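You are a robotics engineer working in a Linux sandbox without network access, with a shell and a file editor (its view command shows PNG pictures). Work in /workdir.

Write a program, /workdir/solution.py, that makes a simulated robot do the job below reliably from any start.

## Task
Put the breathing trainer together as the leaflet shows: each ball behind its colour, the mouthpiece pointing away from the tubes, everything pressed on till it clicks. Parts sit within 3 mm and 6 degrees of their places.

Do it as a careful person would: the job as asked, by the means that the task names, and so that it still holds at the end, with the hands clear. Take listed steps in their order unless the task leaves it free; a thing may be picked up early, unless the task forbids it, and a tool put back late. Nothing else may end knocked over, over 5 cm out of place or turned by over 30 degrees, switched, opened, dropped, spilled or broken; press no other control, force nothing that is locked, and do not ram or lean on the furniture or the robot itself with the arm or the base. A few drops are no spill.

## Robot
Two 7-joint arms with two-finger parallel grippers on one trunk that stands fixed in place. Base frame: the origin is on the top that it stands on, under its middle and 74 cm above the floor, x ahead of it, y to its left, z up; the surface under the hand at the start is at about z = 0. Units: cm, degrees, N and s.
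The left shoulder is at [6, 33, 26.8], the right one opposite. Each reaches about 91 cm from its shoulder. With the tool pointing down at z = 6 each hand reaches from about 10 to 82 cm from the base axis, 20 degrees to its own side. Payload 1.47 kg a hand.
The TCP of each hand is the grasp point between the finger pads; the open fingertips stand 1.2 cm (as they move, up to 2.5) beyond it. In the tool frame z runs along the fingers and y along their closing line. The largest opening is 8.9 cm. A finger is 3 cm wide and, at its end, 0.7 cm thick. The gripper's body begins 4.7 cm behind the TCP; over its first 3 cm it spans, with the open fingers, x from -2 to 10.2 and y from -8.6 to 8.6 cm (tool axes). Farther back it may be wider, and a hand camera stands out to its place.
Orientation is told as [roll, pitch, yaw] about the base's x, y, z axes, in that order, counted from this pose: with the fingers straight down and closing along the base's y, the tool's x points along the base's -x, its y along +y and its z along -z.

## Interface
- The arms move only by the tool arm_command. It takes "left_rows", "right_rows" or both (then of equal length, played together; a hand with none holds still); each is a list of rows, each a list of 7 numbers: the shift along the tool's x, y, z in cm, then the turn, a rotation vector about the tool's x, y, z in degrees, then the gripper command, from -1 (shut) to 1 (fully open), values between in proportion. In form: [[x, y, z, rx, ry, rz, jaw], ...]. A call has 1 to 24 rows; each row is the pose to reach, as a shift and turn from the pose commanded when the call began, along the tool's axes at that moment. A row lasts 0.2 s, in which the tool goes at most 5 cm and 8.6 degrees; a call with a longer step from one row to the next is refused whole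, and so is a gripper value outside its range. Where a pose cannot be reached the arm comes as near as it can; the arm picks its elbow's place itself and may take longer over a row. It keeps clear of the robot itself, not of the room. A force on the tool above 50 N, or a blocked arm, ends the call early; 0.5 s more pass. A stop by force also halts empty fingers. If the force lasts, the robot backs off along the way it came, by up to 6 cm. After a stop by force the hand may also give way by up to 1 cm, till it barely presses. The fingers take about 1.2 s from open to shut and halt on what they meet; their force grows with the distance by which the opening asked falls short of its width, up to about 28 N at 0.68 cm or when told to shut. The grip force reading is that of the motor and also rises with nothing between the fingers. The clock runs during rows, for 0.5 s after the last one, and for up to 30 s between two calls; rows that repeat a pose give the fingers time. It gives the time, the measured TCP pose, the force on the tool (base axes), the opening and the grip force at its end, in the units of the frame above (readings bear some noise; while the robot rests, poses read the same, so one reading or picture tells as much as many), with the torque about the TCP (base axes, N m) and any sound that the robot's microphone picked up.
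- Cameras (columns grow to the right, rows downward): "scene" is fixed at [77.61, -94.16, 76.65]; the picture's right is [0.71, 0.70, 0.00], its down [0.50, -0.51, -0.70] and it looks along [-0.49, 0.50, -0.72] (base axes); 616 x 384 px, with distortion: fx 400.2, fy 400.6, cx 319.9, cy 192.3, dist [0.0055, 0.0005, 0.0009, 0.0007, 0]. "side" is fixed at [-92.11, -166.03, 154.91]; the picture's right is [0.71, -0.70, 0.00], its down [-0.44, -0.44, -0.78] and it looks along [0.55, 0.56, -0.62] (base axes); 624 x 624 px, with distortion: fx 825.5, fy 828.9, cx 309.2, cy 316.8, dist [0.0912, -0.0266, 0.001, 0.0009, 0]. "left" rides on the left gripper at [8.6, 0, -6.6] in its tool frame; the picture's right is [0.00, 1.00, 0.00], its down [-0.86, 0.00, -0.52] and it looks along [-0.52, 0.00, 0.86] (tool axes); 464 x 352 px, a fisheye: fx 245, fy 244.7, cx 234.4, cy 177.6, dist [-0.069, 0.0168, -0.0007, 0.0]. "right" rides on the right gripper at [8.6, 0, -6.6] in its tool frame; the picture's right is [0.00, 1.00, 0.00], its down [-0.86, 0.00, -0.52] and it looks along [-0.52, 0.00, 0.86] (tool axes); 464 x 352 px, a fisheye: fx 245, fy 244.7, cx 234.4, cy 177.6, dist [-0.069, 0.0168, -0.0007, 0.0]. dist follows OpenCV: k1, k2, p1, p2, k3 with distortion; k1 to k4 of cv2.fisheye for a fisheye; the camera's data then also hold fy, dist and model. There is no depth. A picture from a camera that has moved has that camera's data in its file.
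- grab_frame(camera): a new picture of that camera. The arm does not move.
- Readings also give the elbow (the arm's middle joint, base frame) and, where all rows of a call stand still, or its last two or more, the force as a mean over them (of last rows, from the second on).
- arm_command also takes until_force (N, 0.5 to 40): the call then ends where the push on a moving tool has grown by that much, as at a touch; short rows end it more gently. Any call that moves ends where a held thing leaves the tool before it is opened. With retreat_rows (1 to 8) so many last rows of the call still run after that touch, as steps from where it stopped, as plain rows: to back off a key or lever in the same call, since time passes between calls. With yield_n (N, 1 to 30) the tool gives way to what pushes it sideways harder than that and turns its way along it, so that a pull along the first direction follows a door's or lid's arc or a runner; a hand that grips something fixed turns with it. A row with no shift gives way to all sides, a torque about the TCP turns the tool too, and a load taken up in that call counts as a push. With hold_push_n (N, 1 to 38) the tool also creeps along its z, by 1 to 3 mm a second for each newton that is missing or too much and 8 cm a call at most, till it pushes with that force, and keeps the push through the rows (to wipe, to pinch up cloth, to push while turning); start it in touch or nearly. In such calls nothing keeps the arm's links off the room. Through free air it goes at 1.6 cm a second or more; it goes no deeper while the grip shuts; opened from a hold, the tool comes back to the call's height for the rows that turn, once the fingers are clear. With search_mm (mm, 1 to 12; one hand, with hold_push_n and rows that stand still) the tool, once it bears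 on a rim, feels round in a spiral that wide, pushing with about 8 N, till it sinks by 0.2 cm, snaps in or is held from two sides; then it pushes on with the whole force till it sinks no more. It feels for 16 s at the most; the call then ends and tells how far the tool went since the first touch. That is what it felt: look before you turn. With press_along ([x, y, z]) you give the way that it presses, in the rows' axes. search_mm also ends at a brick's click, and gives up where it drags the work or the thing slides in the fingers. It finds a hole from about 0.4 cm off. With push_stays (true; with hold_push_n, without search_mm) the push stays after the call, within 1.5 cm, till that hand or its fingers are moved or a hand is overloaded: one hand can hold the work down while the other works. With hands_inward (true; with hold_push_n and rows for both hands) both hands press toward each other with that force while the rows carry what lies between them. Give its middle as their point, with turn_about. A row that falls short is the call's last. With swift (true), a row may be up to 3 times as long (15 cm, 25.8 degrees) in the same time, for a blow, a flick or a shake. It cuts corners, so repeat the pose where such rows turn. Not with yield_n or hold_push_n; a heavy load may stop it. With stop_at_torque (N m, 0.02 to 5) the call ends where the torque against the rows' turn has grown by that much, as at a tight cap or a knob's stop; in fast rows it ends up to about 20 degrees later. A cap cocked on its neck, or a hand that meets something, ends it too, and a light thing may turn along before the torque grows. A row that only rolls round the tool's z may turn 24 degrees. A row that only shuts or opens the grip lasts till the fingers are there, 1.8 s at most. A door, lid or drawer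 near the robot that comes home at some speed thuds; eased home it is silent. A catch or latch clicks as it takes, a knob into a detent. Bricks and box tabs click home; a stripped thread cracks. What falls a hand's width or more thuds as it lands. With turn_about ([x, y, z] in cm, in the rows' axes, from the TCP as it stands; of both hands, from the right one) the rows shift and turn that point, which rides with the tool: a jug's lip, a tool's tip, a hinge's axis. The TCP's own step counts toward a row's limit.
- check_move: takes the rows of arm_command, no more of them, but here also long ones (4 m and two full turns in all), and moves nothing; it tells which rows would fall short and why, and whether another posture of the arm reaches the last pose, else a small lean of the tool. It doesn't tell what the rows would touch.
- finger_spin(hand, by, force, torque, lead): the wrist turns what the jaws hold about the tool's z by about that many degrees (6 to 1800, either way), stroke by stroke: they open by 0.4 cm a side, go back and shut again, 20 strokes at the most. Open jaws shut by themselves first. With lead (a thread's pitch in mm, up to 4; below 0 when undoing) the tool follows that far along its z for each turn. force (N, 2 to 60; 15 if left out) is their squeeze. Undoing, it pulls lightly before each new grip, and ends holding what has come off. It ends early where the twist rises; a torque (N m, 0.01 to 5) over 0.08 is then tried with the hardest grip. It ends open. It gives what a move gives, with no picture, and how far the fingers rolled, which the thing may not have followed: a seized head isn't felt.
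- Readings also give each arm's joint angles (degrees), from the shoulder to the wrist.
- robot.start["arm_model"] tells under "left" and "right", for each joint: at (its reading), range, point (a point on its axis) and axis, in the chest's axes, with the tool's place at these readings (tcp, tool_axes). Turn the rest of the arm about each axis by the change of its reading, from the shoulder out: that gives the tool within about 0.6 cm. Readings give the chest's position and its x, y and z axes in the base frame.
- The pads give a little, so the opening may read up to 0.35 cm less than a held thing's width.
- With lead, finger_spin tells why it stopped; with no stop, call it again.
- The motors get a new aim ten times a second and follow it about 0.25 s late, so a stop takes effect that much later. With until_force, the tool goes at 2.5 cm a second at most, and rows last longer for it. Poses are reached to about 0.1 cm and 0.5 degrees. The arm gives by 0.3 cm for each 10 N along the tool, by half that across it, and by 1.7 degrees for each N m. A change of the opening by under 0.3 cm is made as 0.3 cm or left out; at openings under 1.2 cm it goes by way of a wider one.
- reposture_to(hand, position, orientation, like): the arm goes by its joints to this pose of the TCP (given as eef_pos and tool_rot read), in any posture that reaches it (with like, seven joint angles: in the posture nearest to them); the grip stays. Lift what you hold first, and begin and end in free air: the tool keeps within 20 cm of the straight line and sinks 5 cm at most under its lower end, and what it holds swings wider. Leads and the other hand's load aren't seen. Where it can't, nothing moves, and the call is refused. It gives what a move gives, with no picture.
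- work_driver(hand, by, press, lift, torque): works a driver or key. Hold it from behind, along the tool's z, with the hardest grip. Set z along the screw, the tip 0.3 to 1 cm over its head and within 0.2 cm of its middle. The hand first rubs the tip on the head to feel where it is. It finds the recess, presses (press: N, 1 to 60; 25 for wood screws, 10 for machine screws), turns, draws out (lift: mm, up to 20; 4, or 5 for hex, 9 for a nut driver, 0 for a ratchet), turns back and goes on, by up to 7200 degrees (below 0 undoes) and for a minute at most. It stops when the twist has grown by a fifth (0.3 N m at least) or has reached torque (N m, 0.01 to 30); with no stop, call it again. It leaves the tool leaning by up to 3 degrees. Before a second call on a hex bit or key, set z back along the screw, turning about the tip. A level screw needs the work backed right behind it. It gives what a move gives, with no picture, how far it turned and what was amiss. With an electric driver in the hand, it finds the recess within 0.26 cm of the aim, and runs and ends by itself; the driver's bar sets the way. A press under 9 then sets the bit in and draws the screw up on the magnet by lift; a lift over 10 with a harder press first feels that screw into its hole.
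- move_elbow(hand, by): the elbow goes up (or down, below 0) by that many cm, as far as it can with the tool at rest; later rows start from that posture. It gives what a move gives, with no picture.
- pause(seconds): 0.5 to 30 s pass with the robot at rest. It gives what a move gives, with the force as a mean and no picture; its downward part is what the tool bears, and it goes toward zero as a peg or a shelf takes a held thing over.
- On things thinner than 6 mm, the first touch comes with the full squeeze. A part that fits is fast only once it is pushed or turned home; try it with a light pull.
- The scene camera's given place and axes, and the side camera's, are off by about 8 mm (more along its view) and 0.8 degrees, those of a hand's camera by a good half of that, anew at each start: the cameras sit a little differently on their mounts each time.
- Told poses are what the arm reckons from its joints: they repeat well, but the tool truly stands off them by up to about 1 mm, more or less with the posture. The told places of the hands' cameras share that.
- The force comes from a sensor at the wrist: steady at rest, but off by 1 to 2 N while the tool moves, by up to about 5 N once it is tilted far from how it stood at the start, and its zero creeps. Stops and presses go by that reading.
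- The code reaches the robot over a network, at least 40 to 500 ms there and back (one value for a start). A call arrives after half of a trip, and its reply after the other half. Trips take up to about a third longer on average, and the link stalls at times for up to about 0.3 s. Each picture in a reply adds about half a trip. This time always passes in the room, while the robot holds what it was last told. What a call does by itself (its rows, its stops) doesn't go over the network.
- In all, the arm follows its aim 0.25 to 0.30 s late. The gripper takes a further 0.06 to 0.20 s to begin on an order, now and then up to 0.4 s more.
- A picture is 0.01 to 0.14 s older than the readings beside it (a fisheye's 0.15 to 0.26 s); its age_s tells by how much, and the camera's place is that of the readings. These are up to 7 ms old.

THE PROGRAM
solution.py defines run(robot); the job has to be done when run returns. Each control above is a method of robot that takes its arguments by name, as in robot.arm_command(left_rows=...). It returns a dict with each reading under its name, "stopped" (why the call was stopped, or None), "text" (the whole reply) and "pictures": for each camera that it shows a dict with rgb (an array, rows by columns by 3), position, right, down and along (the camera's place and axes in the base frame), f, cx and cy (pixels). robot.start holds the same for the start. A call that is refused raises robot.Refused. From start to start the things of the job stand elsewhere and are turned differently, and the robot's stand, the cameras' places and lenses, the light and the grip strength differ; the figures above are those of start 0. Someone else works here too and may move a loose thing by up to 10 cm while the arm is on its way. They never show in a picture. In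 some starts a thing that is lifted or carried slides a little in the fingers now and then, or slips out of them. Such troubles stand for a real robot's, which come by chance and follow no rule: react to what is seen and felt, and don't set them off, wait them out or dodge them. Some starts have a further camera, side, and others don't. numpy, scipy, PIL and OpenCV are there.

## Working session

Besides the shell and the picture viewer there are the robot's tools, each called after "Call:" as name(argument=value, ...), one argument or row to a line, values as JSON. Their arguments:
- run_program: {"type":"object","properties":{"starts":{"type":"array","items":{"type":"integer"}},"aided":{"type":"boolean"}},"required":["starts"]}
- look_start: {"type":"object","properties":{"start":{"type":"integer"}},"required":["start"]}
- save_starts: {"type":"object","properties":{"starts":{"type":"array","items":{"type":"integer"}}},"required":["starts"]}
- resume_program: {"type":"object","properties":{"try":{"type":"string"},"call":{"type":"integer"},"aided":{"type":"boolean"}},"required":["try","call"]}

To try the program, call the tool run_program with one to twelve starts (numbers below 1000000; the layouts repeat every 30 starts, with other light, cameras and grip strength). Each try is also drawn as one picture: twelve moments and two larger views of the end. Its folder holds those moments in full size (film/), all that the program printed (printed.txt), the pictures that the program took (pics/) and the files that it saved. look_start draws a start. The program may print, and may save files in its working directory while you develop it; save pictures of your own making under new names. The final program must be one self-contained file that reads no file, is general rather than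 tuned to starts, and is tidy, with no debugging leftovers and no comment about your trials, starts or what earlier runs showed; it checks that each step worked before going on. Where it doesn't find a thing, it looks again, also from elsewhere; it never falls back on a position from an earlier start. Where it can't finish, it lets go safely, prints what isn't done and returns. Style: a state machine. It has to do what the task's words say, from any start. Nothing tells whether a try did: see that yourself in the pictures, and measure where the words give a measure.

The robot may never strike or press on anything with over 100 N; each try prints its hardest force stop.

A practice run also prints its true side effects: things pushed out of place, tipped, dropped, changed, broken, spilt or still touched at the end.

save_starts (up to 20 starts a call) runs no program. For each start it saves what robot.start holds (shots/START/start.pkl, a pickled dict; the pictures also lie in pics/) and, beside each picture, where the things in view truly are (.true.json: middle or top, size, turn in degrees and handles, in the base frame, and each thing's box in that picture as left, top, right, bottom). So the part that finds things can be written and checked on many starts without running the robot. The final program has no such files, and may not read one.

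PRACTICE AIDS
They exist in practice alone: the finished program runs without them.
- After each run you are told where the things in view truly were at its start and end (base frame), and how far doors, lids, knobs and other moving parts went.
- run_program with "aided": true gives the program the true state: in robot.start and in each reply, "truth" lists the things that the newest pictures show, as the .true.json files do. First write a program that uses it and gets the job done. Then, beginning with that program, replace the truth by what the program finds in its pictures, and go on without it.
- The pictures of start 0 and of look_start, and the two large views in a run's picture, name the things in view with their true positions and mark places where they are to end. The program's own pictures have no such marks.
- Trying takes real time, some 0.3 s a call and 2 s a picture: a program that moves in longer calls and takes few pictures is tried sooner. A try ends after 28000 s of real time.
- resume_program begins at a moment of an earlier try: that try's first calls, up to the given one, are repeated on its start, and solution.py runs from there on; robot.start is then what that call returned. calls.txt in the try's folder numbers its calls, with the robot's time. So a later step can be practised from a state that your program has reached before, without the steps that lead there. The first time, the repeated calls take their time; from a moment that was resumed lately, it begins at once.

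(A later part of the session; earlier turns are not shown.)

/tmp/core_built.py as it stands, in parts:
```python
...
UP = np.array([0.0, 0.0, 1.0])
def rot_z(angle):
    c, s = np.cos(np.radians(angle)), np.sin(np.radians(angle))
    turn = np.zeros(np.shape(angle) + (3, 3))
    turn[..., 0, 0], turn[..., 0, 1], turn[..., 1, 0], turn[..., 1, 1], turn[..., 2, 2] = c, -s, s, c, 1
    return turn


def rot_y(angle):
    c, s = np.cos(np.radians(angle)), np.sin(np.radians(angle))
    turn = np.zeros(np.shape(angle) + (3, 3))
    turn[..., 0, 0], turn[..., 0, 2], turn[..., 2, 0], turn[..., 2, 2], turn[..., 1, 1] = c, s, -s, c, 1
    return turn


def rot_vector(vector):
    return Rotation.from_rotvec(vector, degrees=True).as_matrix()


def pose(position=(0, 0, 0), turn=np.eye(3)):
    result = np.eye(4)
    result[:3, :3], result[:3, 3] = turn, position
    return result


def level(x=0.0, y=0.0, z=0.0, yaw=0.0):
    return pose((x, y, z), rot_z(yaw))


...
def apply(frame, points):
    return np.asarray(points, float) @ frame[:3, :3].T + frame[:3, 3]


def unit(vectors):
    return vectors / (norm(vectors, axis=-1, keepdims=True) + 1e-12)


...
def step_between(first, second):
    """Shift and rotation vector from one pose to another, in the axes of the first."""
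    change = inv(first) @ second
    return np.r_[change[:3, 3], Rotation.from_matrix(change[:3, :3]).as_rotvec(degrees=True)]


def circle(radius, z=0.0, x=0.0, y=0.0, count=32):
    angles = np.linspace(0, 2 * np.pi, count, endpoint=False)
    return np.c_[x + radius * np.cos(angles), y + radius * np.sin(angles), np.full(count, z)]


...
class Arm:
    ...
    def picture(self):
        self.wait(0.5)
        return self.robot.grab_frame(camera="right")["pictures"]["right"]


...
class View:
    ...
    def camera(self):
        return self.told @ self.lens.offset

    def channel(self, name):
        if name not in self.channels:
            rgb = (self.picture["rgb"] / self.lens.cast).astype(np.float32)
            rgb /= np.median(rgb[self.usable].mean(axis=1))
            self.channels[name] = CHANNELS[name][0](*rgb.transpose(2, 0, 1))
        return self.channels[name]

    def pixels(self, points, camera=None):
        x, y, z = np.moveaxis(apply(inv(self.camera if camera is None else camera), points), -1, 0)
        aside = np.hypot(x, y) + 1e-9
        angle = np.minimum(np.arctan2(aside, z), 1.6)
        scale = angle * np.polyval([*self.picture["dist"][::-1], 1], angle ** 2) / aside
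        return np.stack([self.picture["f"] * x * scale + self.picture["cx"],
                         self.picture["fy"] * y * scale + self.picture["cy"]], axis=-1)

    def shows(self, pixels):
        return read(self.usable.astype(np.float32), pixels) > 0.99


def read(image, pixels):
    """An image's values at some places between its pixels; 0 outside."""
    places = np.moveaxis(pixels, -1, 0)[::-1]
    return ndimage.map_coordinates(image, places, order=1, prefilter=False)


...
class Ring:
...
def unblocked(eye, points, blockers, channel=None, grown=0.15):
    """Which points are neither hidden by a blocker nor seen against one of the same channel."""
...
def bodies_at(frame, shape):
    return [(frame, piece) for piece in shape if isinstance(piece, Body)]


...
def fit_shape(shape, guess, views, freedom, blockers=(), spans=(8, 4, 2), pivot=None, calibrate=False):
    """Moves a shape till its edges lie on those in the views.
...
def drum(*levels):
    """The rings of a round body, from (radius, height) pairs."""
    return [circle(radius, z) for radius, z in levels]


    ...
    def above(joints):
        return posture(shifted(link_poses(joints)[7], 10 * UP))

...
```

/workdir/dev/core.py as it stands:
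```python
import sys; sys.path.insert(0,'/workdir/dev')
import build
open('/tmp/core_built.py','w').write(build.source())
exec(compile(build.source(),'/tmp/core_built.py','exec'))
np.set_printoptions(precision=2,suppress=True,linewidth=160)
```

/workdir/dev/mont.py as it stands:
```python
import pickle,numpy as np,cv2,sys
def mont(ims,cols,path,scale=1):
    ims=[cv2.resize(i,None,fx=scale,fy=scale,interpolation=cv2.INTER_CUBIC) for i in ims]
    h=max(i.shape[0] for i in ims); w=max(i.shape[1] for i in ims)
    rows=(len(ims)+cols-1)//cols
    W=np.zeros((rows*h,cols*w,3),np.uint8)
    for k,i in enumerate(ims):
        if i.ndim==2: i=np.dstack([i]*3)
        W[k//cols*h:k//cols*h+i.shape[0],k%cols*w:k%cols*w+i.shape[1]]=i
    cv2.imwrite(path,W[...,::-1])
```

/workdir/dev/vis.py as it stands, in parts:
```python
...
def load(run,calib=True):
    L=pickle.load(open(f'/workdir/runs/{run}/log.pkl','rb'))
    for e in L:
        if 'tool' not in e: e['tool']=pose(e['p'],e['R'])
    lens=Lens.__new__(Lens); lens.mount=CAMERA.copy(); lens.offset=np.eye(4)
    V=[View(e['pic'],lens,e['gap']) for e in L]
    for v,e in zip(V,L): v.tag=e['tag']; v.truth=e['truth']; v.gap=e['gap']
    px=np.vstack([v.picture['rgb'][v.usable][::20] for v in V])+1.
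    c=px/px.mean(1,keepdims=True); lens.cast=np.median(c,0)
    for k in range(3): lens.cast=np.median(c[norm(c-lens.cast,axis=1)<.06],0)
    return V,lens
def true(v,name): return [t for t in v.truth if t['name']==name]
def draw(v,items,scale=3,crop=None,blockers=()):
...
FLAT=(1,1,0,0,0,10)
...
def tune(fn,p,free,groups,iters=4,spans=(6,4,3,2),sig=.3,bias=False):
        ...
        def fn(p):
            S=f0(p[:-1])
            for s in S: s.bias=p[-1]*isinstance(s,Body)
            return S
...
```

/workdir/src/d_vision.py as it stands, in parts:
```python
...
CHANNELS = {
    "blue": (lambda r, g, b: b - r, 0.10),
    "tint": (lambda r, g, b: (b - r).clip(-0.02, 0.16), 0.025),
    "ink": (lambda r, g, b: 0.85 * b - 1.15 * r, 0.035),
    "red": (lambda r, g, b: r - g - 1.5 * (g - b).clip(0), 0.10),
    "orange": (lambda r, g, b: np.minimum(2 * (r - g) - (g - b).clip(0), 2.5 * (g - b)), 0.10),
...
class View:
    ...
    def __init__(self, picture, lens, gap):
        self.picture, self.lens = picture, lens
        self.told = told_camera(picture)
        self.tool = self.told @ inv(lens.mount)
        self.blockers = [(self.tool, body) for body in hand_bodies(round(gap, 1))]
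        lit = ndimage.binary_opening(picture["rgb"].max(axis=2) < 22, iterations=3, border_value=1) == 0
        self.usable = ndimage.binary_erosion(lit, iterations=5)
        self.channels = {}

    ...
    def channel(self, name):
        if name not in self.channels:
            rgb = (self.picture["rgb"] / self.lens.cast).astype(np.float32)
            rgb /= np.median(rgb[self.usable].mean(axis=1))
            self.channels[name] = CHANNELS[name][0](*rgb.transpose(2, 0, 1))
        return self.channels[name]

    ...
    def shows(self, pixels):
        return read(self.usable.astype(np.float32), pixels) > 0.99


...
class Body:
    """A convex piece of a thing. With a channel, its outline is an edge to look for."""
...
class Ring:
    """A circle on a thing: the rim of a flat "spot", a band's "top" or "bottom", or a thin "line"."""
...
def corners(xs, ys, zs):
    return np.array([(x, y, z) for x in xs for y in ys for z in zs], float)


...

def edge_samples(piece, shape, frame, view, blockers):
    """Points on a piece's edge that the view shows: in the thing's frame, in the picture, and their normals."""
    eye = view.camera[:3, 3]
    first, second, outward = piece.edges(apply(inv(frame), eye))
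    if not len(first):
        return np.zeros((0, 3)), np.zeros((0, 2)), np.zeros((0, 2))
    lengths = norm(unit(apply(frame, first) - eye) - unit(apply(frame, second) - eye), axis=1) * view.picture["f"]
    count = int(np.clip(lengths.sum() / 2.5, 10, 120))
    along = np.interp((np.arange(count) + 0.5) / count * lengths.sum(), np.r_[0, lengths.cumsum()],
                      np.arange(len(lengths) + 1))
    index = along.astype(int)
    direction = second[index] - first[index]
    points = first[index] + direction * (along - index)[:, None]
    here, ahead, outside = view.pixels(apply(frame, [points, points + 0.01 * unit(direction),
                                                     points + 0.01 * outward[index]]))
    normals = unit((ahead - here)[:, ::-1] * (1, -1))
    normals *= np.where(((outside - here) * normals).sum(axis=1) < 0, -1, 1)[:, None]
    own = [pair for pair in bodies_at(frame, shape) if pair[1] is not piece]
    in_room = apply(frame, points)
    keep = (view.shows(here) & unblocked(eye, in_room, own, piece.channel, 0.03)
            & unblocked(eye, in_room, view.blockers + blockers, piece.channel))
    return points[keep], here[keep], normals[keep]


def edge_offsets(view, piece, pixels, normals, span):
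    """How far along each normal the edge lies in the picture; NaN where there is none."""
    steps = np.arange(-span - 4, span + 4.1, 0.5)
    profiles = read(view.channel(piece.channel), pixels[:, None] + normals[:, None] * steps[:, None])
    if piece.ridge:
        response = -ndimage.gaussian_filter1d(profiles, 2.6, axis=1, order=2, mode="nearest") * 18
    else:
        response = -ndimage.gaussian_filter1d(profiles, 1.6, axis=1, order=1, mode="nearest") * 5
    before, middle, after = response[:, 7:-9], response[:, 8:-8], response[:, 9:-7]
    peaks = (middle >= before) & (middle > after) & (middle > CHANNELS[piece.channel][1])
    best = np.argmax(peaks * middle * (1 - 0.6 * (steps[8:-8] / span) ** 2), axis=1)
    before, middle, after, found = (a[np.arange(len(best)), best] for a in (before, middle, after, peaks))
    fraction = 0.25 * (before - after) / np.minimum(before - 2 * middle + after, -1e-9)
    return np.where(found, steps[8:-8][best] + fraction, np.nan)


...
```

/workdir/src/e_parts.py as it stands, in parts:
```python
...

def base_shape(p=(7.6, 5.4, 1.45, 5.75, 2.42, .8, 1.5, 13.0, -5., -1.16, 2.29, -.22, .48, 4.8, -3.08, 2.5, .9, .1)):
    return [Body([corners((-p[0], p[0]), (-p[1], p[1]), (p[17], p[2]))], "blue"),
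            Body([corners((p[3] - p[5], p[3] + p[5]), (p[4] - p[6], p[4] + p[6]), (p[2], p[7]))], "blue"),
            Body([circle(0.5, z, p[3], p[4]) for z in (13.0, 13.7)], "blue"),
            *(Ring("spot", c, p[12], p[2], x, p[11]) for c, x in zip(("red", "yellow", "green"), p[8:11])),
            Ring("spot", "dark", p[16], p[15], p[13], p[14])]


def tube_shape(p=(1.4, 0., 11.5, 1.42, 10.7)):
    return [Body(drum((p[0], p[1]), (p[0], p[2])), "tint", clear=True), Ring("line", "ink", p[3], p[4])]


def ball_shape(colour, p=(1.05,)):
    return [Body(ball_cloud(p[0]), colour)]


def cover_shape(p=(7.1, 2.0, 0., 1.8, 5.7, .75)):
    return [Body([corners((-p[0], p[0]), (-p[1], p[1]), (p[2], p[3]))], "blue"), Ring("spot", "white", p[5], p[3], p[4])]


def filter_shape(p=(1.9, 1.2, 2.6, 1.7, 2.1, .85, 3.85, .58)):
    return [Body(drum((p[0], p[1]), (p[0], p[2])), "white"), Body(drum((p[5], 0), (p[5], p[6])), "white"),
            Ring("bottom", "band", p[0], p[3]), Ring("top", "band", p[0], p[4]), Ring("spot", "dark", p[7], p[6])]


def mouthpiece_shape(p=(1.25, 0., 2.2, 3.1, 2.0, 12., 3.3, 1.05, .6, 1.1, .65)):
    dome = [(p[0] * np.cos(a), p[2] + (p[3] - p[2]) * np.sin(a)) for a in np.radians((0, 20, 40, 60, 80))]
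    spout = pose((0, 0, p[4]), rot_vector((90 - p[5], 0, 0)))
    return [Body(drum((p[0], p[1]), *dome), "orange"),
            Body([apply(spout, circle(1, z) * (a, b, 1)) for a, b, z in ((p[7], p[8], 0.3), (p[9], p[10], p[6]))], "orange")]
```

```bash
cd /workdir; python3 - <<'EOF'
s=open('src/e_parts.py').read()
s=s.replace("p=(7.6, 5.4, 1.45, 5.75, 2.42, .8, 1.5, 13.0, -5., -1.16, 2.29, -.22, .48, 4.8, -3.08, 2.5, .9, .1)","p=(7.54, 5.34, 1.52, 5.7, 2.4, .75, 1.25, 13.1, -4.9, -1.1, 2.34, -.22, .47, 4.8, -3.0, 2.76, .9, .5)")
s=s.replace("(13.0, 13.7)]","(13.0, 13.75)]")
open('src/e_parts.py','w').write(s)
EOF
cat > /tmp/t3.py <<'EOF'
import sys; sys.path.insert(0,'/workdir/dev')
from vis import *
runs=('011_start27','011_start62','011_start114','011_start35','007_start16','005_start0','005_start3')
D={}
for run in runs:
    V,lens=load(run); B=[v for v in V if v.tag in('survey','base','basetop','post')]
    if run=='011_start35': B=B[:6]
    t=true(B[2],'trainer base')[0]; F=level(*t['centre'][:2],0,t['yaw'])
    f=fit_shape(base_shape(),F,B,FLAT,spans=(10,6,4,3,2),calibrate=True); D[run]=(V,bodies_at(f.pose,base_shape()))
    print(run,sorted({v.tag for v in V}))
def groups(name,tags,z,freedom):
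    G=[]
    for run,(V,bl) in D.items():
        vs=[v for v in V if v.tag in tags]
        if not vs: continue
        ts=true(vs[0],name)
        if not ts: continue
        t=min(ts,key=lambda t:norm(np.array(t['centre'][:2])-vs[0].tool[:2,3]))
        vs+=[v for v in V if v.tag in('survey',) and norm(v.camera[:2,3]-t['centre'][:2])<25]
        F=level(*t['centre'][:2],t['centre'][2] if z is None else z,t['yaw']); G.append(dict(views=vs,pose=F,F=F,freedom=freedom,blockers=bl,t=t,run=run))
    return G
def show(G,S,n=1):
    for g in G:
        f=fit_shape(S,g['pose'],g['views'],g['freedom'],g['blockers']); print('  ',g['run'],step_between(g['F'],f.pose),round(f.score,2))
    return [draw(v,[(S,g['pose'])],4,380,g['blockers']) for g in G[:5] for v in g['views'][:n]]
ims=[]
for c in ('red','green'):
    G=groups(c+' ball',(c+' ball',),None,(1,1,1,0,0,0)); fn=lambda p:ball_shape(c,p); p=tune(fn,(1.05,),[0],G); show(G,fn(p))
G=groups('trainer cover',('trainer cover','cover'),0,FLAT); p=tune(cover_shape,cover_shape.__defaults__[0],range(6),G); show(G,cover_shape(p))
G=groups('air filter',('air filter','filter'),0,(1,1,0,0,0,0)); p=tune(filter_shape,filter_shape.__defaults__[0],range(8),G); ims+=show(G,filter_shape(p))
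G=groups('clear tube',('clear tube','tube'),.6,(1,1,0,0,0,0)); p=tune(tube_shape,tube_shape.__defaults__[0],[0,2,3,4],G); ims+=show(G,tube_shape(p))
G=groups('mouthpiece',('mouthpiece','mouth'),0,FLAT); S=mouthpiece_shape()
for g in G:
    t=g['t']
    if t['tilt']<10: g['pose']=g['F']=g['F']@level(0,1.05)
    else:
        fs=[(fit_shape(S,level(*t['centre'][:2],1.25,y)@pose(turn=rot_y(s*94))@level(0,1.05,-1.55),g['views'],(1,1,.1,5,5,20),spans=(10,5,3)),y,s) for y in range(0,360,30) for s in (1,-1)]
        f,y,s=max(fs,key=lambda f:f[0].score); g['pose']=g['F']=f.pose; g['freedom']=(1,1,.3,5,5,20); print(g['run'],t['yaw'],y,s,f.score)
p=tune(mouthpiece_shape,mouthpiece_shape.__defaults__[0],range(11),G,6); ims+=show(G,mouthpiece_shape(p),2)
for g in G: print(g['t']['yaw'],g['t']['tilt'],Rotation.from_matrix(g['pose'][:3,:3]).as_euler('ZYZ',degrees=True),g['pose'][2,3])
mont(ims,5,'/workdir/pics/m.png')
EOF
time python3 /tmp/t3.py
```

```text
011_start27 ['air filter', 'base', 'clear tube', 'green ball', 'mouthpiece', 'red ball', 'survey', 'trainer cover']
011_start62 ['air filter', 'base', 'green ball', 'mouthpiece', 'red ball', 'survey', 'trainer cover']
011_start114 ['air filter', 'base', 'clear tube', 'green ball', 'mouthpiece', 'red ball', 'survey', 'trainer cover']
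011_start35 ['air filter', 'base', 'clear tube', 'green ball', 'mouthpiece', 'red ball', 'survey', 'trainer cover']
007_start16 ['base', 'basetop', 'filter', 'filterlow', 'finger', 'grip', 'mouth', 'mouthlow']
005_start0 ['base', 'basetop', 'cover', 'filter', 'mouth', 'post', 'tube']
005_start3 ['base', 'basetop', 'cover', 'filter', 'mouth', 'post', 'tube']
3 270 med|r| 0.181 [1.01]
   011_start27 [-0.18  0.1   0.05  0.    0.    0.  ] 0.99
   011_start62 [-0.03 -0.07 -0.04  0.    0.   -0.  ] 1.0
   011_start114 [-0.02 -0.17  0.07  0.    0.    0.  ] 1.0
   011_start35 [ 0.04 -0.21  0.1   0.    0.    0.  ] 0.98
3 255 med|r| 0.212 [1.]
   011_start27 [-0.1   0.04  0.05  0.    0.    0.  ] 1.0
   011_start62 [-0.07 -0.03  0.09  0.    0.   -0.  ] 1.0
   011_start114 [-0.12 -0.11  0.07  0.    0.   -0.  ] 0.97
   011_start35 [-0.03 -0.13  0.19  0.    0.    0.  ] 0.95
3 2226 med|r| 0.239 [ 7.07  1.95 -0.01  1.84  5.73  0.83]
   011_start27 [ 0.01 -0.07  0.    0.    0.    0.18] 0.88
   011_start62 [0.09 0.08 0.   0.   0.   0.39] 0.93
   011_start114 [-0.03 -0.09  0.    0.    0.   -0.14] 0.97
   011_start35 [ 0.04  0.09  0.    0.    0.   -0.31] 0.73
   005_start0 [-0.12  0.03  0.    0.    0.   -0.31] 0.92
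   005_start3 [0.08 0.11 0.   0.   0.   0.17] 0.96
3 1246 med|r| 0.250 [1.91 1.46 2.7  1.7  2.41 0.85 3.89 0.53]
   011_start27 [-0.11  0.04  0.    0.    0.    0.  ] 0.83
   011_start62 [ 0.02 -0.17  0.    0.    0.    0.  ] 0.93
   011_start114 [ 0.14 -0.01  0.    0.    0.   -0.  ] 0.86
   011_start35 [-0.03 -0.04  0.    0.    0.    0.  ] 0.77
   007_start16 [-0.13  0.01  0.    0.    0.    0.  ] 0.99
   005_start0 [ 0.04  0.07  0.    0.    0.   -0.  ] 0.89
   005_start3 [ 0.15 -0.02  0.    0.    0.    0.  ] 0.97
3 1402 med|r| 0.505 [ 1.31  0.   11.61  1.42 10.48]
   011_start27 [-0.08 -0.03  0.    0.    0.    0.  ] 0.4
   011_start114 [-0.02 -0.09  0.    0.    0.   -0.  ] 0.57
   011_start35 [ 0.12 -0.07  0.    0.    0.    0.  ] 0.6
   005_start0 [0.02 0.16 0.   0.   0.   0.  ] 0.58
   005_start3 [-0.06  0.11  0.    0.    0.    0.  ] 0.55
011_start62 8.0 180 -1 0.7983655718945392
011_start114 -143.0 30 -1 0.8367982369501892
011_start35 112.0 270 -1 0.889475117243006
005_start0 -62.0 120 -1 0.6891073332831894
5 2432 med|r| 0.401 [1.23 0.1  2.47 3.25 2.1  8.59 3.34 1.11 0.53 0.99 0.55]
   011_start27 [-0.05  0.15  0.    0.    0.    0.21] 0.82
   011_start62 [-0.06 -0.09 -0.14 -3.05  0.65  0.01] 0.96
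   011_start114 [ 0.14 -0.06 -0.11 -2.08 -2.95  2.8 ] 0.95
   011_start35 [-0.09 -0.08 -0.1  -2.28 -0.63  4.72] 0.96
   007_start16 [ 0.07 -0.1   0.    0.    0.   -0.75] 0.64
   005_start0 [ 0.01 -0.02 -0.1  -1.27 -1.6   5.09] 0.79
   005_start3 [ 0.11 -0.03  0.    0.    0.   -1.21] 0.63
-86.0 0 [-85.82   0.     0.  ] 0.0
8.0 94 [  -0.77   98.11 -179.51] 1.4615617836827717
-143.0 94 [-151.94   92.31  179.09] 1.334111544290452
112.0 94 [ 102.93   91.57 -179.94] 1.024100117196166
-68.0 0 [-68.74   0.     0.  ] 0.0
-62.0 94 [ -70.52   93.77 -178.67] 1.3059368076585003
-82.0 0 [-83.11   0.     0.  ] 0.0<sys>:0: UserWarning: Gimbal lock detected. Setting third angle to zero since it is not possible to uniquely determine all angles.

real	0m20.637s
user	0m19.807s
sys	0m0.701s
```

View /workdir/pics/m.png

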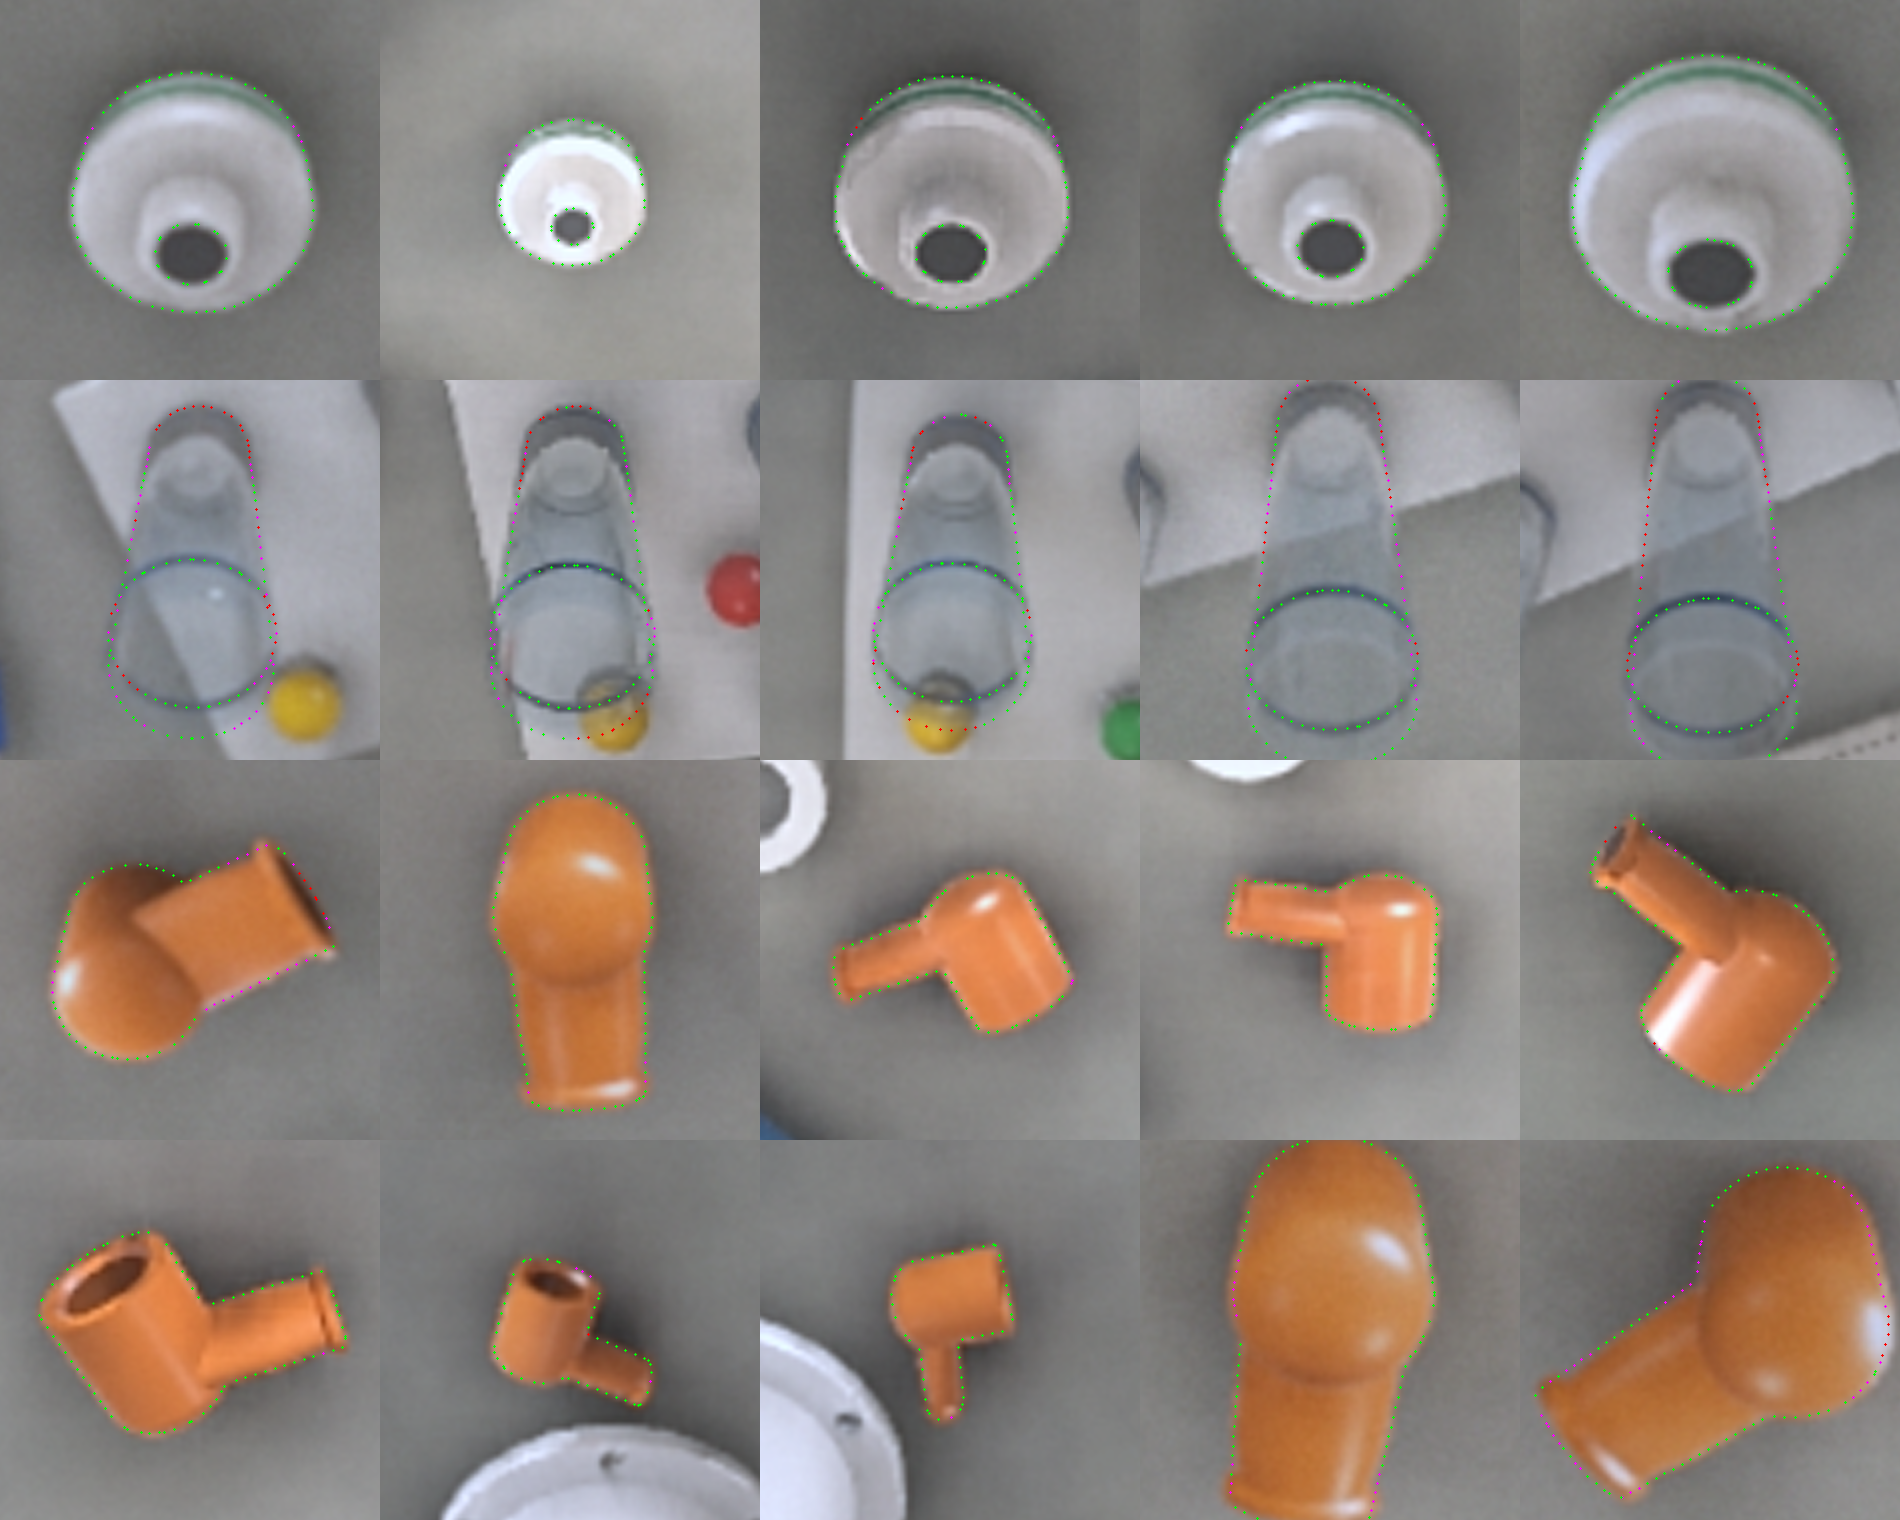

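```bash
cd /workdir; cat > /tmp/t4.py <<'EOF'
import sys; sys.path.insert(0,'/workdir/dev')
from vis import *
def g(x,lo,hi): return ((x-lo)/(hi-lo)*255).clip(0,255).astype(np.uint8)
ims=[]
V,l=load('008_start16'); v=V[0]
sl=np.s_[120:330,130:340]
ims+=[(v.picture['rgb']/l.cast).clip(0,255).astype(np.uint8)[sl],g(v.channel('blue'),-.05,.25)[sl],g(v.channel('ink'),-.5,.1)[sl],g(v.channel('white'),.4,1.5)[sl]]
for run in ('011_start27','011_start62','011_start114'):
    V,lens=load(run); B=[v for v in V if v.tag in('survey','base')]
    t=true(B[2],'trainer base')[0]; F=level(*t['centre'][:2],0,t['yaw'])
    f=fit_shape(base_shape(),F,B,FLAT,spans=(10,6,4,3,2),calibrate=True)
    c=[t for v in V for t in true(v,'peg drainer')][0]['centre']
    X,Y=np.meshgrid(np.arange(-21,21,.2)+c[0],np.arange(-21,21,.2)+c[1]); P=np.dstack([X,Y,X*0+11.05])
    A=[];W=[];C=[]
    for v in V[:6]:
        u=v.pixels(P); ok=v.shows(u)&unblocked(v.camera[:3,3],P.reshape(-1,3),v.blockers).reshape(X.shape)
        ink=v.channel('ink'); r=cv2.GaussianBlur(ink,(0,0),.7)-cv2.GaussianBlur(ink,(0,0),2.)
        A.append(read(r,u)); C.append(read(v.channel('blue'),u)); W.append(ok/norm(P-v.camera[:3,3],axis=2)**4)
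    A,W,C=np.array(A),np.array(W),np.array(C); m=(A.clip(-.04,.04)*W).sum(0)/(W.sum(0)+1e-12)
    k=np.hypot(*np.mgrid[-12:13,-12:13])*.2; K=np.exp(-((k-1.42)/.18)**2); K/=K.sum()
    ims+=[g(A[W[:,105,105].argmax()],-.05,.05),g(m,-.03,.03),g(cv2.filter2D(m,-1,K),0,.015),g((C*W).sum(0)/(W.sum(0)+1e-12),-.05,.2)]
mont(ims,4,'/workdir/pics/m.png',2)
EOF
time python3 /tmp/t4.py
```

```text
real	0m4.182s
user	0m4.590s
sys	0m0.141s
```

View /workdir/pics/m.png

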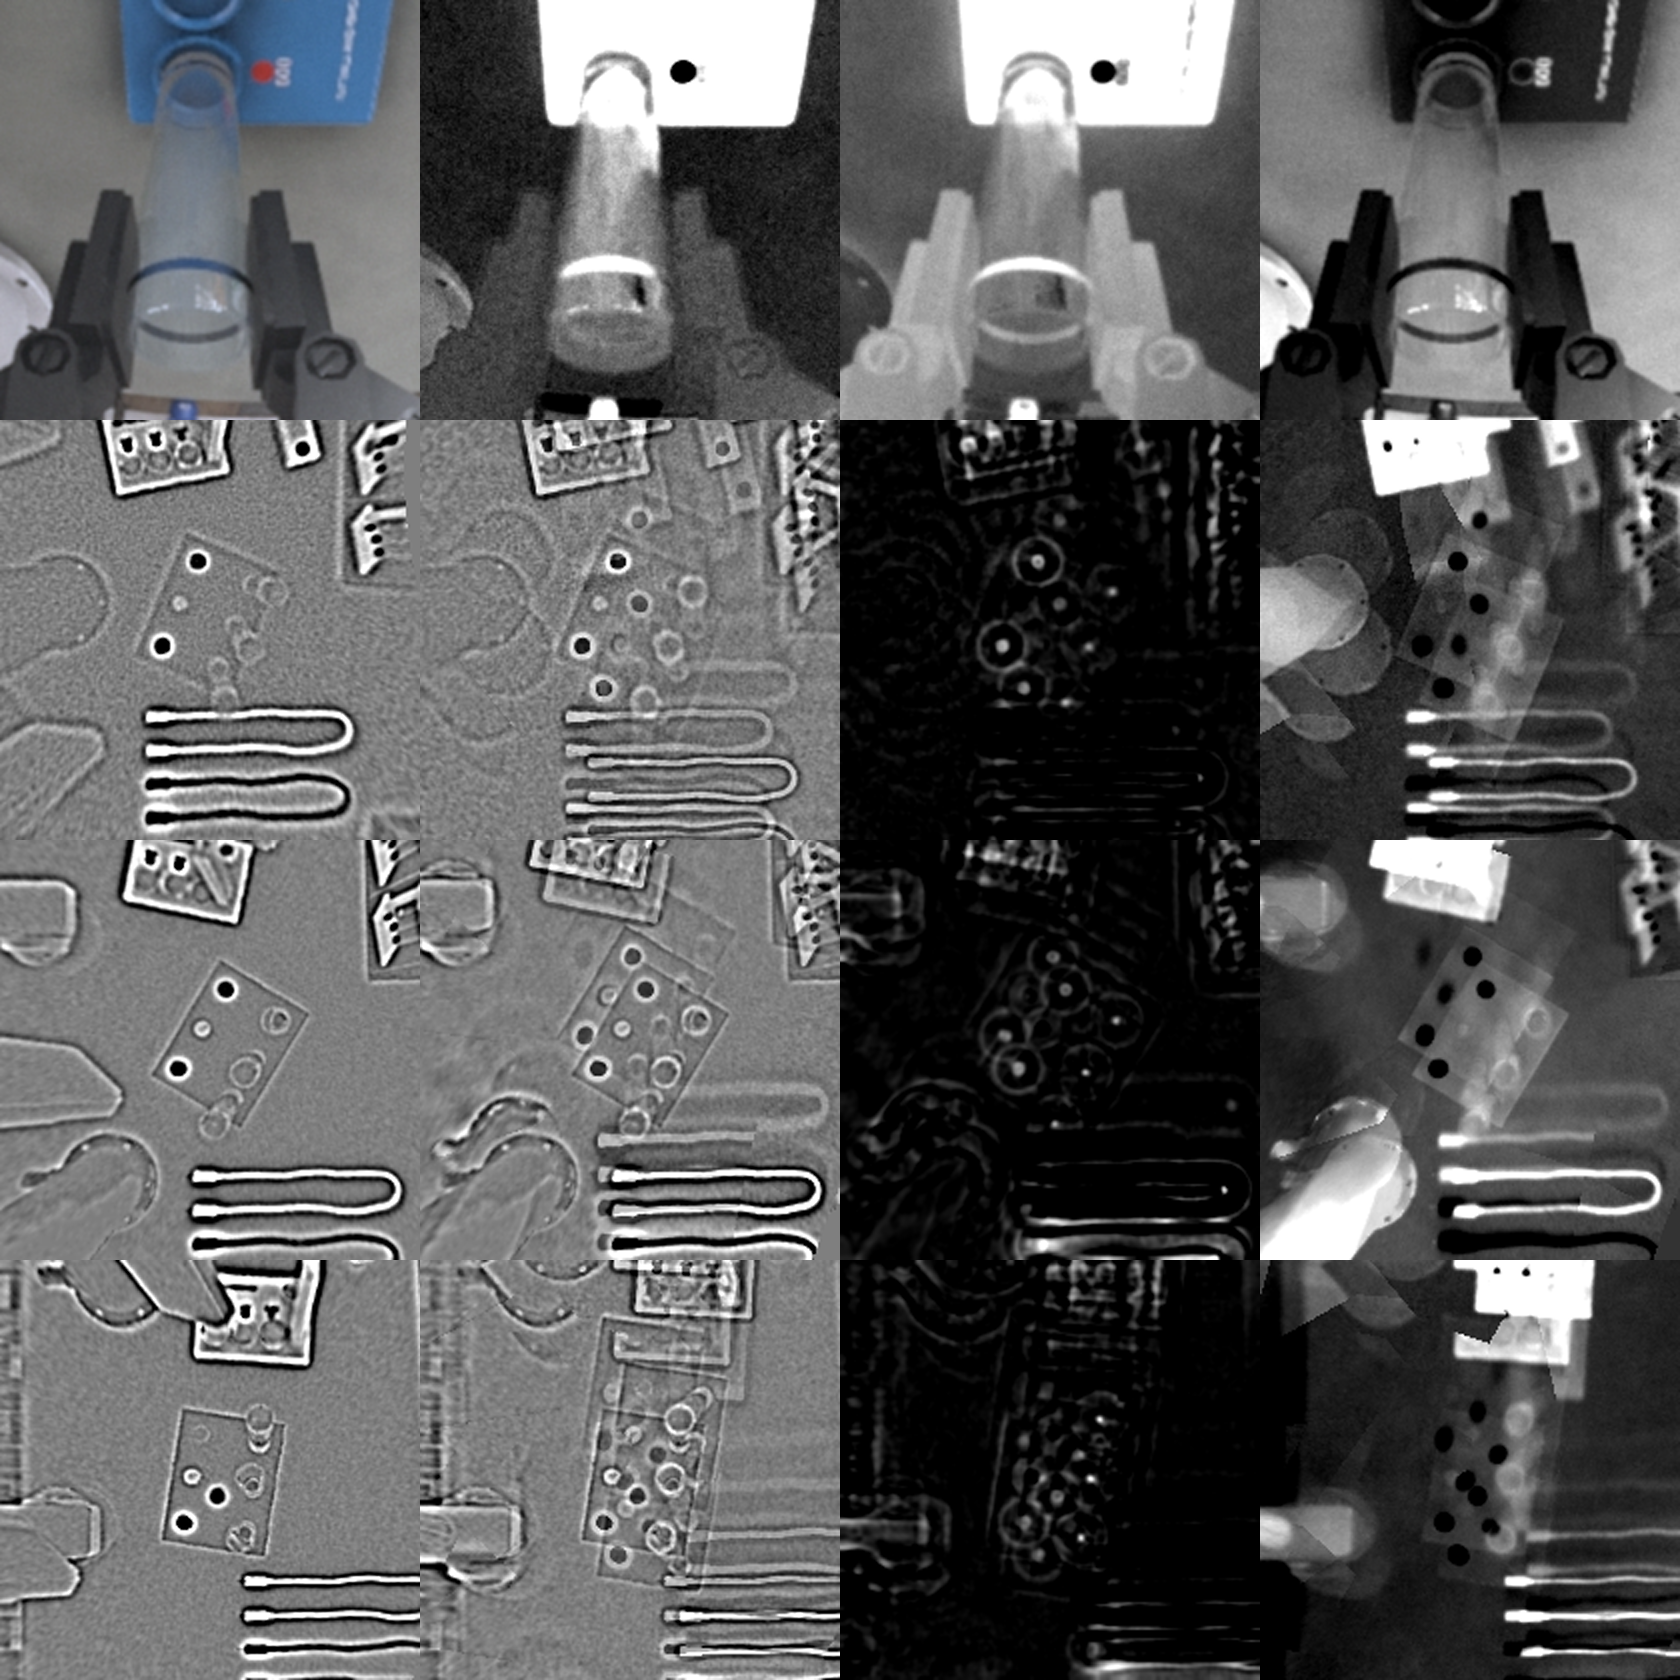

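```bash
cd /workdir; python3 - <<'EOF'
s=open('src/d_vision.py').read()
a=s.index('def edge_samples('); b=s.index('def edge_offsets(')
s=s[:a]+'''def edge_points(piece, shape, eye, spacing):
    """Points on a piece's edge as seen from the eye, a given angle apart, with the ways along and out."""
    first, second, outward = piece.edges(eye)
    if not len(first):
        return first, second, outward
    lengths = np.r_[0, norm(unit(first - eye) - unit(second - eye), axis=1).cumsum()]
    count = int(np.clip(lengths[-1] / spacing, 10, 120))
    along = np.interp((np.arange(count) + 0.5) / count * lengths[-1], lengths, np.arange(len(lengths)))
    index = along.astype(int)
    direction = second[index] - first[index]
    points = first[index] + direction * (along - index)[:, None]
    own = [pair for pair in bodies_at(np.eye(4), shape) if pair[1] is not piece]
    keep = unblocked(eye, points, own, piece.channel, -0.04 if isinstance(piece, Ring) else 0.03)
    return points[keep], unit(direction)[keep], outward[index][keep]


def edge_samples(piece, shape, frame, view, blockers):
    """Points on a piece's edge that the view shows: in the thing's frame, in the picture, and their normals."""
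    eye = view.camera[:3, 3]
    points, direction, outward = edge_points(piece, shape, apply(inv(frame), eye), 0.01)
    here, ahead, outside = view.pixels(apply(frame, [points, points + 0.01 * direction, points + 0.01 * outward]))
    normals = unit((ahead - here)[:, ::-1] * (1, -1))
    normals *= np.where(((outside - here) * normals).sum(axis=1) < 0, -1, 1)[:, None]
    keep = view.shows(here) & unblocked(eye, apply(frame, points), view.blockers + blockers, piece.channel)
    return points[keep], here[keep], normals[keep]


'''+s[b:]
s=s.replace('''        response = -ndimage.gaussian_filter1d(profiles, 2.6, axis=1, order=2, mode="nearest") * 18
''','''        smooth = ndimage.gaussian_filter1d(profiles, 1.8, axis=1, mode="nearest")
        flanks = np.roll(smooth, 7, axis=1), np.roll(smooth, -7, axis=1)
        is_line = smooth - np.maximum(*flanks) > 0.3 * (smooth - np.minimum(*flanks))
        response = (smooth - sum(flanks) / 2) * np.where(ndimage.maximum_filter1d(is_line, 3, axis=1), 1.5, 0)
''')
s+='''class Grid:
    """Square cells over a part of the table."""

    def __init__(self, low, high, cell):
        self.cell = cell
        self.x, self.y = np.meshgrid(np.arange(low[0], high[0], cell), np.arange(low[1], high[1], cell), indexing="ij")

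    def points(self, z=0.0):
        return np.dstack([self.x, self.y, np.full(self.x.shape, z)])

    def project(self, view, image, z):
        """An image laid on the level plane at a height, and how well the view shows each cell."""
        points, eye = self.points(z), view.camera[:3, 3]
        pixels = view.pixels(points)
        shown = view.shows(pixels)
        shown[shown] = unblocked(eye, points[shown], view.blockers)
        return read(image, pixels), shown * (30 / norm(points - eye, axis=2)) ** 4

    def contrast(self, image, inner, outers, enough):
        """For a stencil at each cell: the share of its inner points that stand out from their outer ones."""
        steps = np.round(np.array([inner, *outers]) / self.cell).astype(int)
        edge, (rows, columns) = abs(steps).max(), image.shape
        padded = np.pad(image, edge, mode="edge")
        total = np.zeros(image.shape, np.float32)
        for group in steps.transpose(1, 0, 2) + edge:
            inside, *outside = (padded[i:i + rows, j:j + columns] for i, j in group)
            total += (inside - np.maximum(outside[0], outside[-1])).clip(-enough / 4, enough)
        return total / (enough * len(inner))

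    def peaks(self, scores, count, least):
        """The (x, y, layer) of the highest separate peaks in a stack of score maps."""
        best = scores.max(axis=0)
        rows, columns = np.nonzero((best == ndimage.maximum_filter(best, int(3 / self.cell))) & (best > least))
        order = np.argsort(-best[rows, columns])[:count]
        return [(self.x[i, j], self.y[i, j], scores[:, i, j].argmax()) for i, j in zip(rows[order], columns[order])]


def likely_poses(shape, rest, views, low, high):
    """Poses at which the pictures, laid on a level plane, show the outline that the shape has from above."""
    piece = shape[rest.cue]
    eye = apply(inv(rest.pose), 100 * UP)
    edges = [edge_points(other, shape, eye, 0.003) for other in shape if other.channel == piece.channel]
    points, _, outward = (np.vstack(arrays) for arrays in zip(*edges))
    chosen = np.linspace(0, len(points) - 1, min(len(points), 24)).astype(int)
    points, outward = apply(rest.pose, points[chosen]), unit(outward[chosen] @ rest.pose[:2, :3].T)
    depths = (0, -0.3, 0.3) if piece.ridge else (-0.6, 1.2)
    grid = Grid(low, high, 0.12 if piece.ridge else 0.35)
    stencil = np.array([points[:, :2] + depth * outward for depth in depths])
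    yaws = np.arange(0, rest.period, 10 if rest.period == 180 else 20) if rest.period else [0]
    scores, weights = np.zeros((len(yaws), *grid.x.shape)), 0.03
    for view in views:
        image, weight = grid.project(view, view.channel(piece.channel), np.median(points[:, 2]))
        if weight.max() > 0.05:
            weights = weights + weight
            for layer, yaw in zip(scores, yaws):
                inner, *outers = stencil @ rot_z(yaw)[:2, :2].T
                layer += weight * grid.contrast(image, inner, outers, 2 * CHANNELS[piece.channel][1])
    turns = (0, 180) if rest.period == 180 else (0,)
    return [level(x, y, 0, yaws[layer] + turn) @ rest.pose
            for x, y, layer in grid.peaks(scores / weights, 6 if piece.ridge else 4, 0.25) for turn in turns]


'''
s=s.replace('''        return read(self.usable.astype(np.float32), pixels) > 0.99''','''        return read(self.usable, pixels) > 0.99''')
s=s.replace('''self.usable = ndimage.binary_erosion(lit, iterations=5)''','''self.usable = ndimage.binary_erosion(lit, iterations=5).astype(np.float32)''')
s=s.replace('rgb[self.usable]','rgb[self.usable > 0]')
open('src/d_vision.py','w').write(s)
s=open('dev/vis.py').read(); s=s.replace("[v.usable]","[v.usable>0]"); open('dev/vis.py','w').write(s)
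EOF
cat > dev/shapes.py <<'EOF'
from vis import *
def base_shape(p=(7.54, 5.34, 1.46, 5.7, 2.4, .75, 1.25, 13.03, -4.9, -1.1, 2.34, -.22, .47, 4.8, -3.0, 2.7, .9, .45)):
    return [Body([corners((-p[0], p[0]), (-p[1], p[1]), (p[17], p[2]))], "blue"),
            Body([corners((p[3] - p[5], p[3] + p[5]), (p[4] - p[6], p[4] + p[6]), (p[2], p[7]))], "blue"),
            Body([circle(0.5, z, p[3], p[4]) for z in (13.0, 13.7)], "blue"),
            *(Ring("spot", c, p[12], p[2], x, p[11]) for c, x in zip(("red", "yellow", "green"), p[8:11])),
            Ring("spot", "dark", p[16], p[15], p[13], p[14])]
def tube_shape(p=(1.35, 0., 11.5, 1.42, 10.42)):
    return [Body(drum((p[0], p[1]), (p[0], p[2])), "tint", clear=True), Ring("line", "ink", p[3], p[4])]
def cover_shape(p=(7.07, 1.96, 0., 1.8, 5.7, .82)):
    return [Body([corners((-p[0], p[0]), (-p[1], p[1]), (p[2], p[3]))], "blue"), Ring("spot", "white", p[5], p[3], p[4])]
def filter_shape(p=(1.9, 1.35, 2.6, 1.75, 2.15, .85, 3.85, .53)):
    return [Body(drum((p[0], p[1]), (p[0], p[2])), "white"), Body(drum((p[5], 0), (p[5], p[6])), "white"),
            Ring("bottom", "band", p[0], p[3]), Ring("top", "band", p[0], p[4]), Ring("spot", "dark", p[7], p[6])]
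def mouthpiece_shape(p=(1.23, 0.05, 2.4, 3.15, 2.05, 9., 3.35, 1.0, .5, 1.1, .62)):
    dome = [(p[0] * np.cos(a), p[2] + (p[3] - p[2]) * np.sin(a)) for a in np.radians((0, 20, 40, 60, 80))]
    spout = pose((0, 0, p[4]), rot_vector((90 - p[5], 0, 0)))
    ov=lambda a,b,*zs:[apply(spout, circle(1, z) * (a, b, 1)) for z in zs]
    return [Body(drum((p[0], p[1]), *dome), "orange"),Body(ov(p[7],p[8],.3,p[6]-.05),'orange'),Body(ov(p[9],p[10],p[6]-.22,p[6]),'orange')]
EOF
cat > /tmp/t3.py <<'EOF'
import sys; sys.path.insert(0,'/workdir/dev')
from shapes import *
runs=('011_start27','011_start62','011_start114','011_start35','007_start16','005_start0','005_start3')
D={}
for run in runs:
    V,lens=load(run); B=[v for v in V if v.tag in('survey','base','basetop','post')]
    if run=='011_start35': B=B[:6]
    t=true(B[2],'trainer base')[0]; F=level(*t['centre'][:2],0,t['yaw'])
    f=fit_shape(base_shape(),F,B,(1,1,.1,0,0,10),spans=(10,6,4,3,2),calibrate=True); D[run]=(V,bodies_at(f.pose,base_shape())); print(f.pose[2,3],lens.offset[:3,3])
def groups(name,tags,z,freedom):
    G=[]
    for run,(V,bl) in D.items():
        vs=[v for v in V if v.tag in tags]
        if not vs: continue
        ts=true(vs[0],name)
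        if not ts: continue
        t=min(ts,key=lambda t:norm(np.array(t['centre'][:2])-vs[0].tool[:2,3]))
        vs+=[v for v in V if v.tag in('survey',) and norm(v.camera[:2,3]-t['centre'][:2])<25]
        F=level(*t['centre'][:2],t['centre'][2] if z is None else z,t['yaw']); G.append(dict(views=vs,pose=F,F=F,freedom=freedom,blockers=bl,t=t,run=run))
    return G
def show(G,S,n=1):
    for g in G:
        f=fit_shape(S,g['pose'],g['views'],g['freedom'],g['blockers']); print('  ',g['run'],step_between(g['F'],f.pose),round(f.score,2))
G=groups('air filter',('air filter','filter','filterlow'),0.05,(1,1,0,0,0,0)); p=tune(filter_shape,filter_shape.__defaults__[0],range(8),G); show(G,filter_shape(p))
G=groups('mouthpiece',('mouthpiece','mouth','mouthlow'),0.05,FLAT); S=mouthpiece_shape()
for g in G:
    t=g['t']
    if t['tilt']<10: g['pose']=g['F']=g['F']@level(0,1.05)
    else:
        g['freedom']=(1,1,.3,5,5,20); g['pose']=g['F']=fit_shape(S,level(*t['centre'][:2],1.25,t['yaw']+171)@pose(turn=rot_y(-94))@level(0,1.05,-1.55),g['views'],g['freedom']).pose
p=tune(mouthpiece_shape,mouthpiece_shape.__defaults__[0],range(11),G,6); show(G,mouthpiece_shape(p),2)
for g in G: print(g['t']['yaw'],g['t']['tilt'],g['pose'][2])
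EOF
python3 /tmp/t3.py
```

```text
0.03247140835632534 [ 0.2  -0.08  0.57]
0.020303612565365503 [0.14 0.37 0.24]
-0.04925255897873071 [ 0.08 -0.31  0.18]
-0.02768299900652682 [ 0.37  0.2  -0.42]
-0.1024959299849153 [ 0.44 -0.28  0.44]
-0.034462742816815606 [-0.18  0.18  0.44]
0.16158411279244833 [-0.19 -0.2   0.23]
3 1917 med|r| 0.325 [1.9  1.43 2.67 1.7  2.24 0.86 3.84 0.53]
   011_start27 [-0.12  0.07  0.    0.    0.    0.  ] 0.8
   011_start62 [ 0.01 -0.14  0.    0.    0.    0.  ] 0.81
   011_start114 [ 0.1  -0.05  0.    0.    0.   -0.  ] 0.73
   011_start35 [-0.04 -0.02  0.    0.    0.    0.  ] 0.71
   007_start16 [-0.13 -0.12  0.    0.    0.    0.  ] 0.63
   005_start0 [ 0.08  0.05  0.    0.    0.   -0.  ] 0.93
   005_start3 [0.14 0.01 0.   0.   0.   0.  ] 0.95
5 2801 med|r| 0.436 [ 1.23 -0.1   2.36  2.98  1.9   7.86  3.33  1.04  0.52  1.05  0.56]
   011_start27 [-0.06  0.14  0.    0.    0.   -0.14] 0.69
   011_start62 [ 0.05 -0.01  0.14 -0.34 -2.22 -1.75] 0.95
   011_start114 [-0.02 -0.01  0.15 -0.7  -0.01  0.88] 0.93
   011_start35 [-0.09 -0.04  0.16 -0.57  0.51  1.83] 0.98
   007_start16 [ 0.04 -0.13  0.    0.    0.   -0.06] 0.63
   005_start0 [-0.03 -0.01  0.15  0.05  0.51  1.95] 0.79
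   005_start3 [0.18 0.04 0.   0.   0.   1.08] 0.6
-86.0 0 [0.   0.   1.   0.05]
8.0 94 [ 0.99  0.   -0.11  1.36]
-143.0 94 [ 1.    0.   -0.05  1.24]
112.0 94 [ 1.   -0.01 -0.02  0.97]
-68.0 0 [0.   0.   1.   0.05]
-62.0 94 [ 1.   -0.01 -0.07  1.23]
-82.0 0 [0.   0.   1.   0.05]
```

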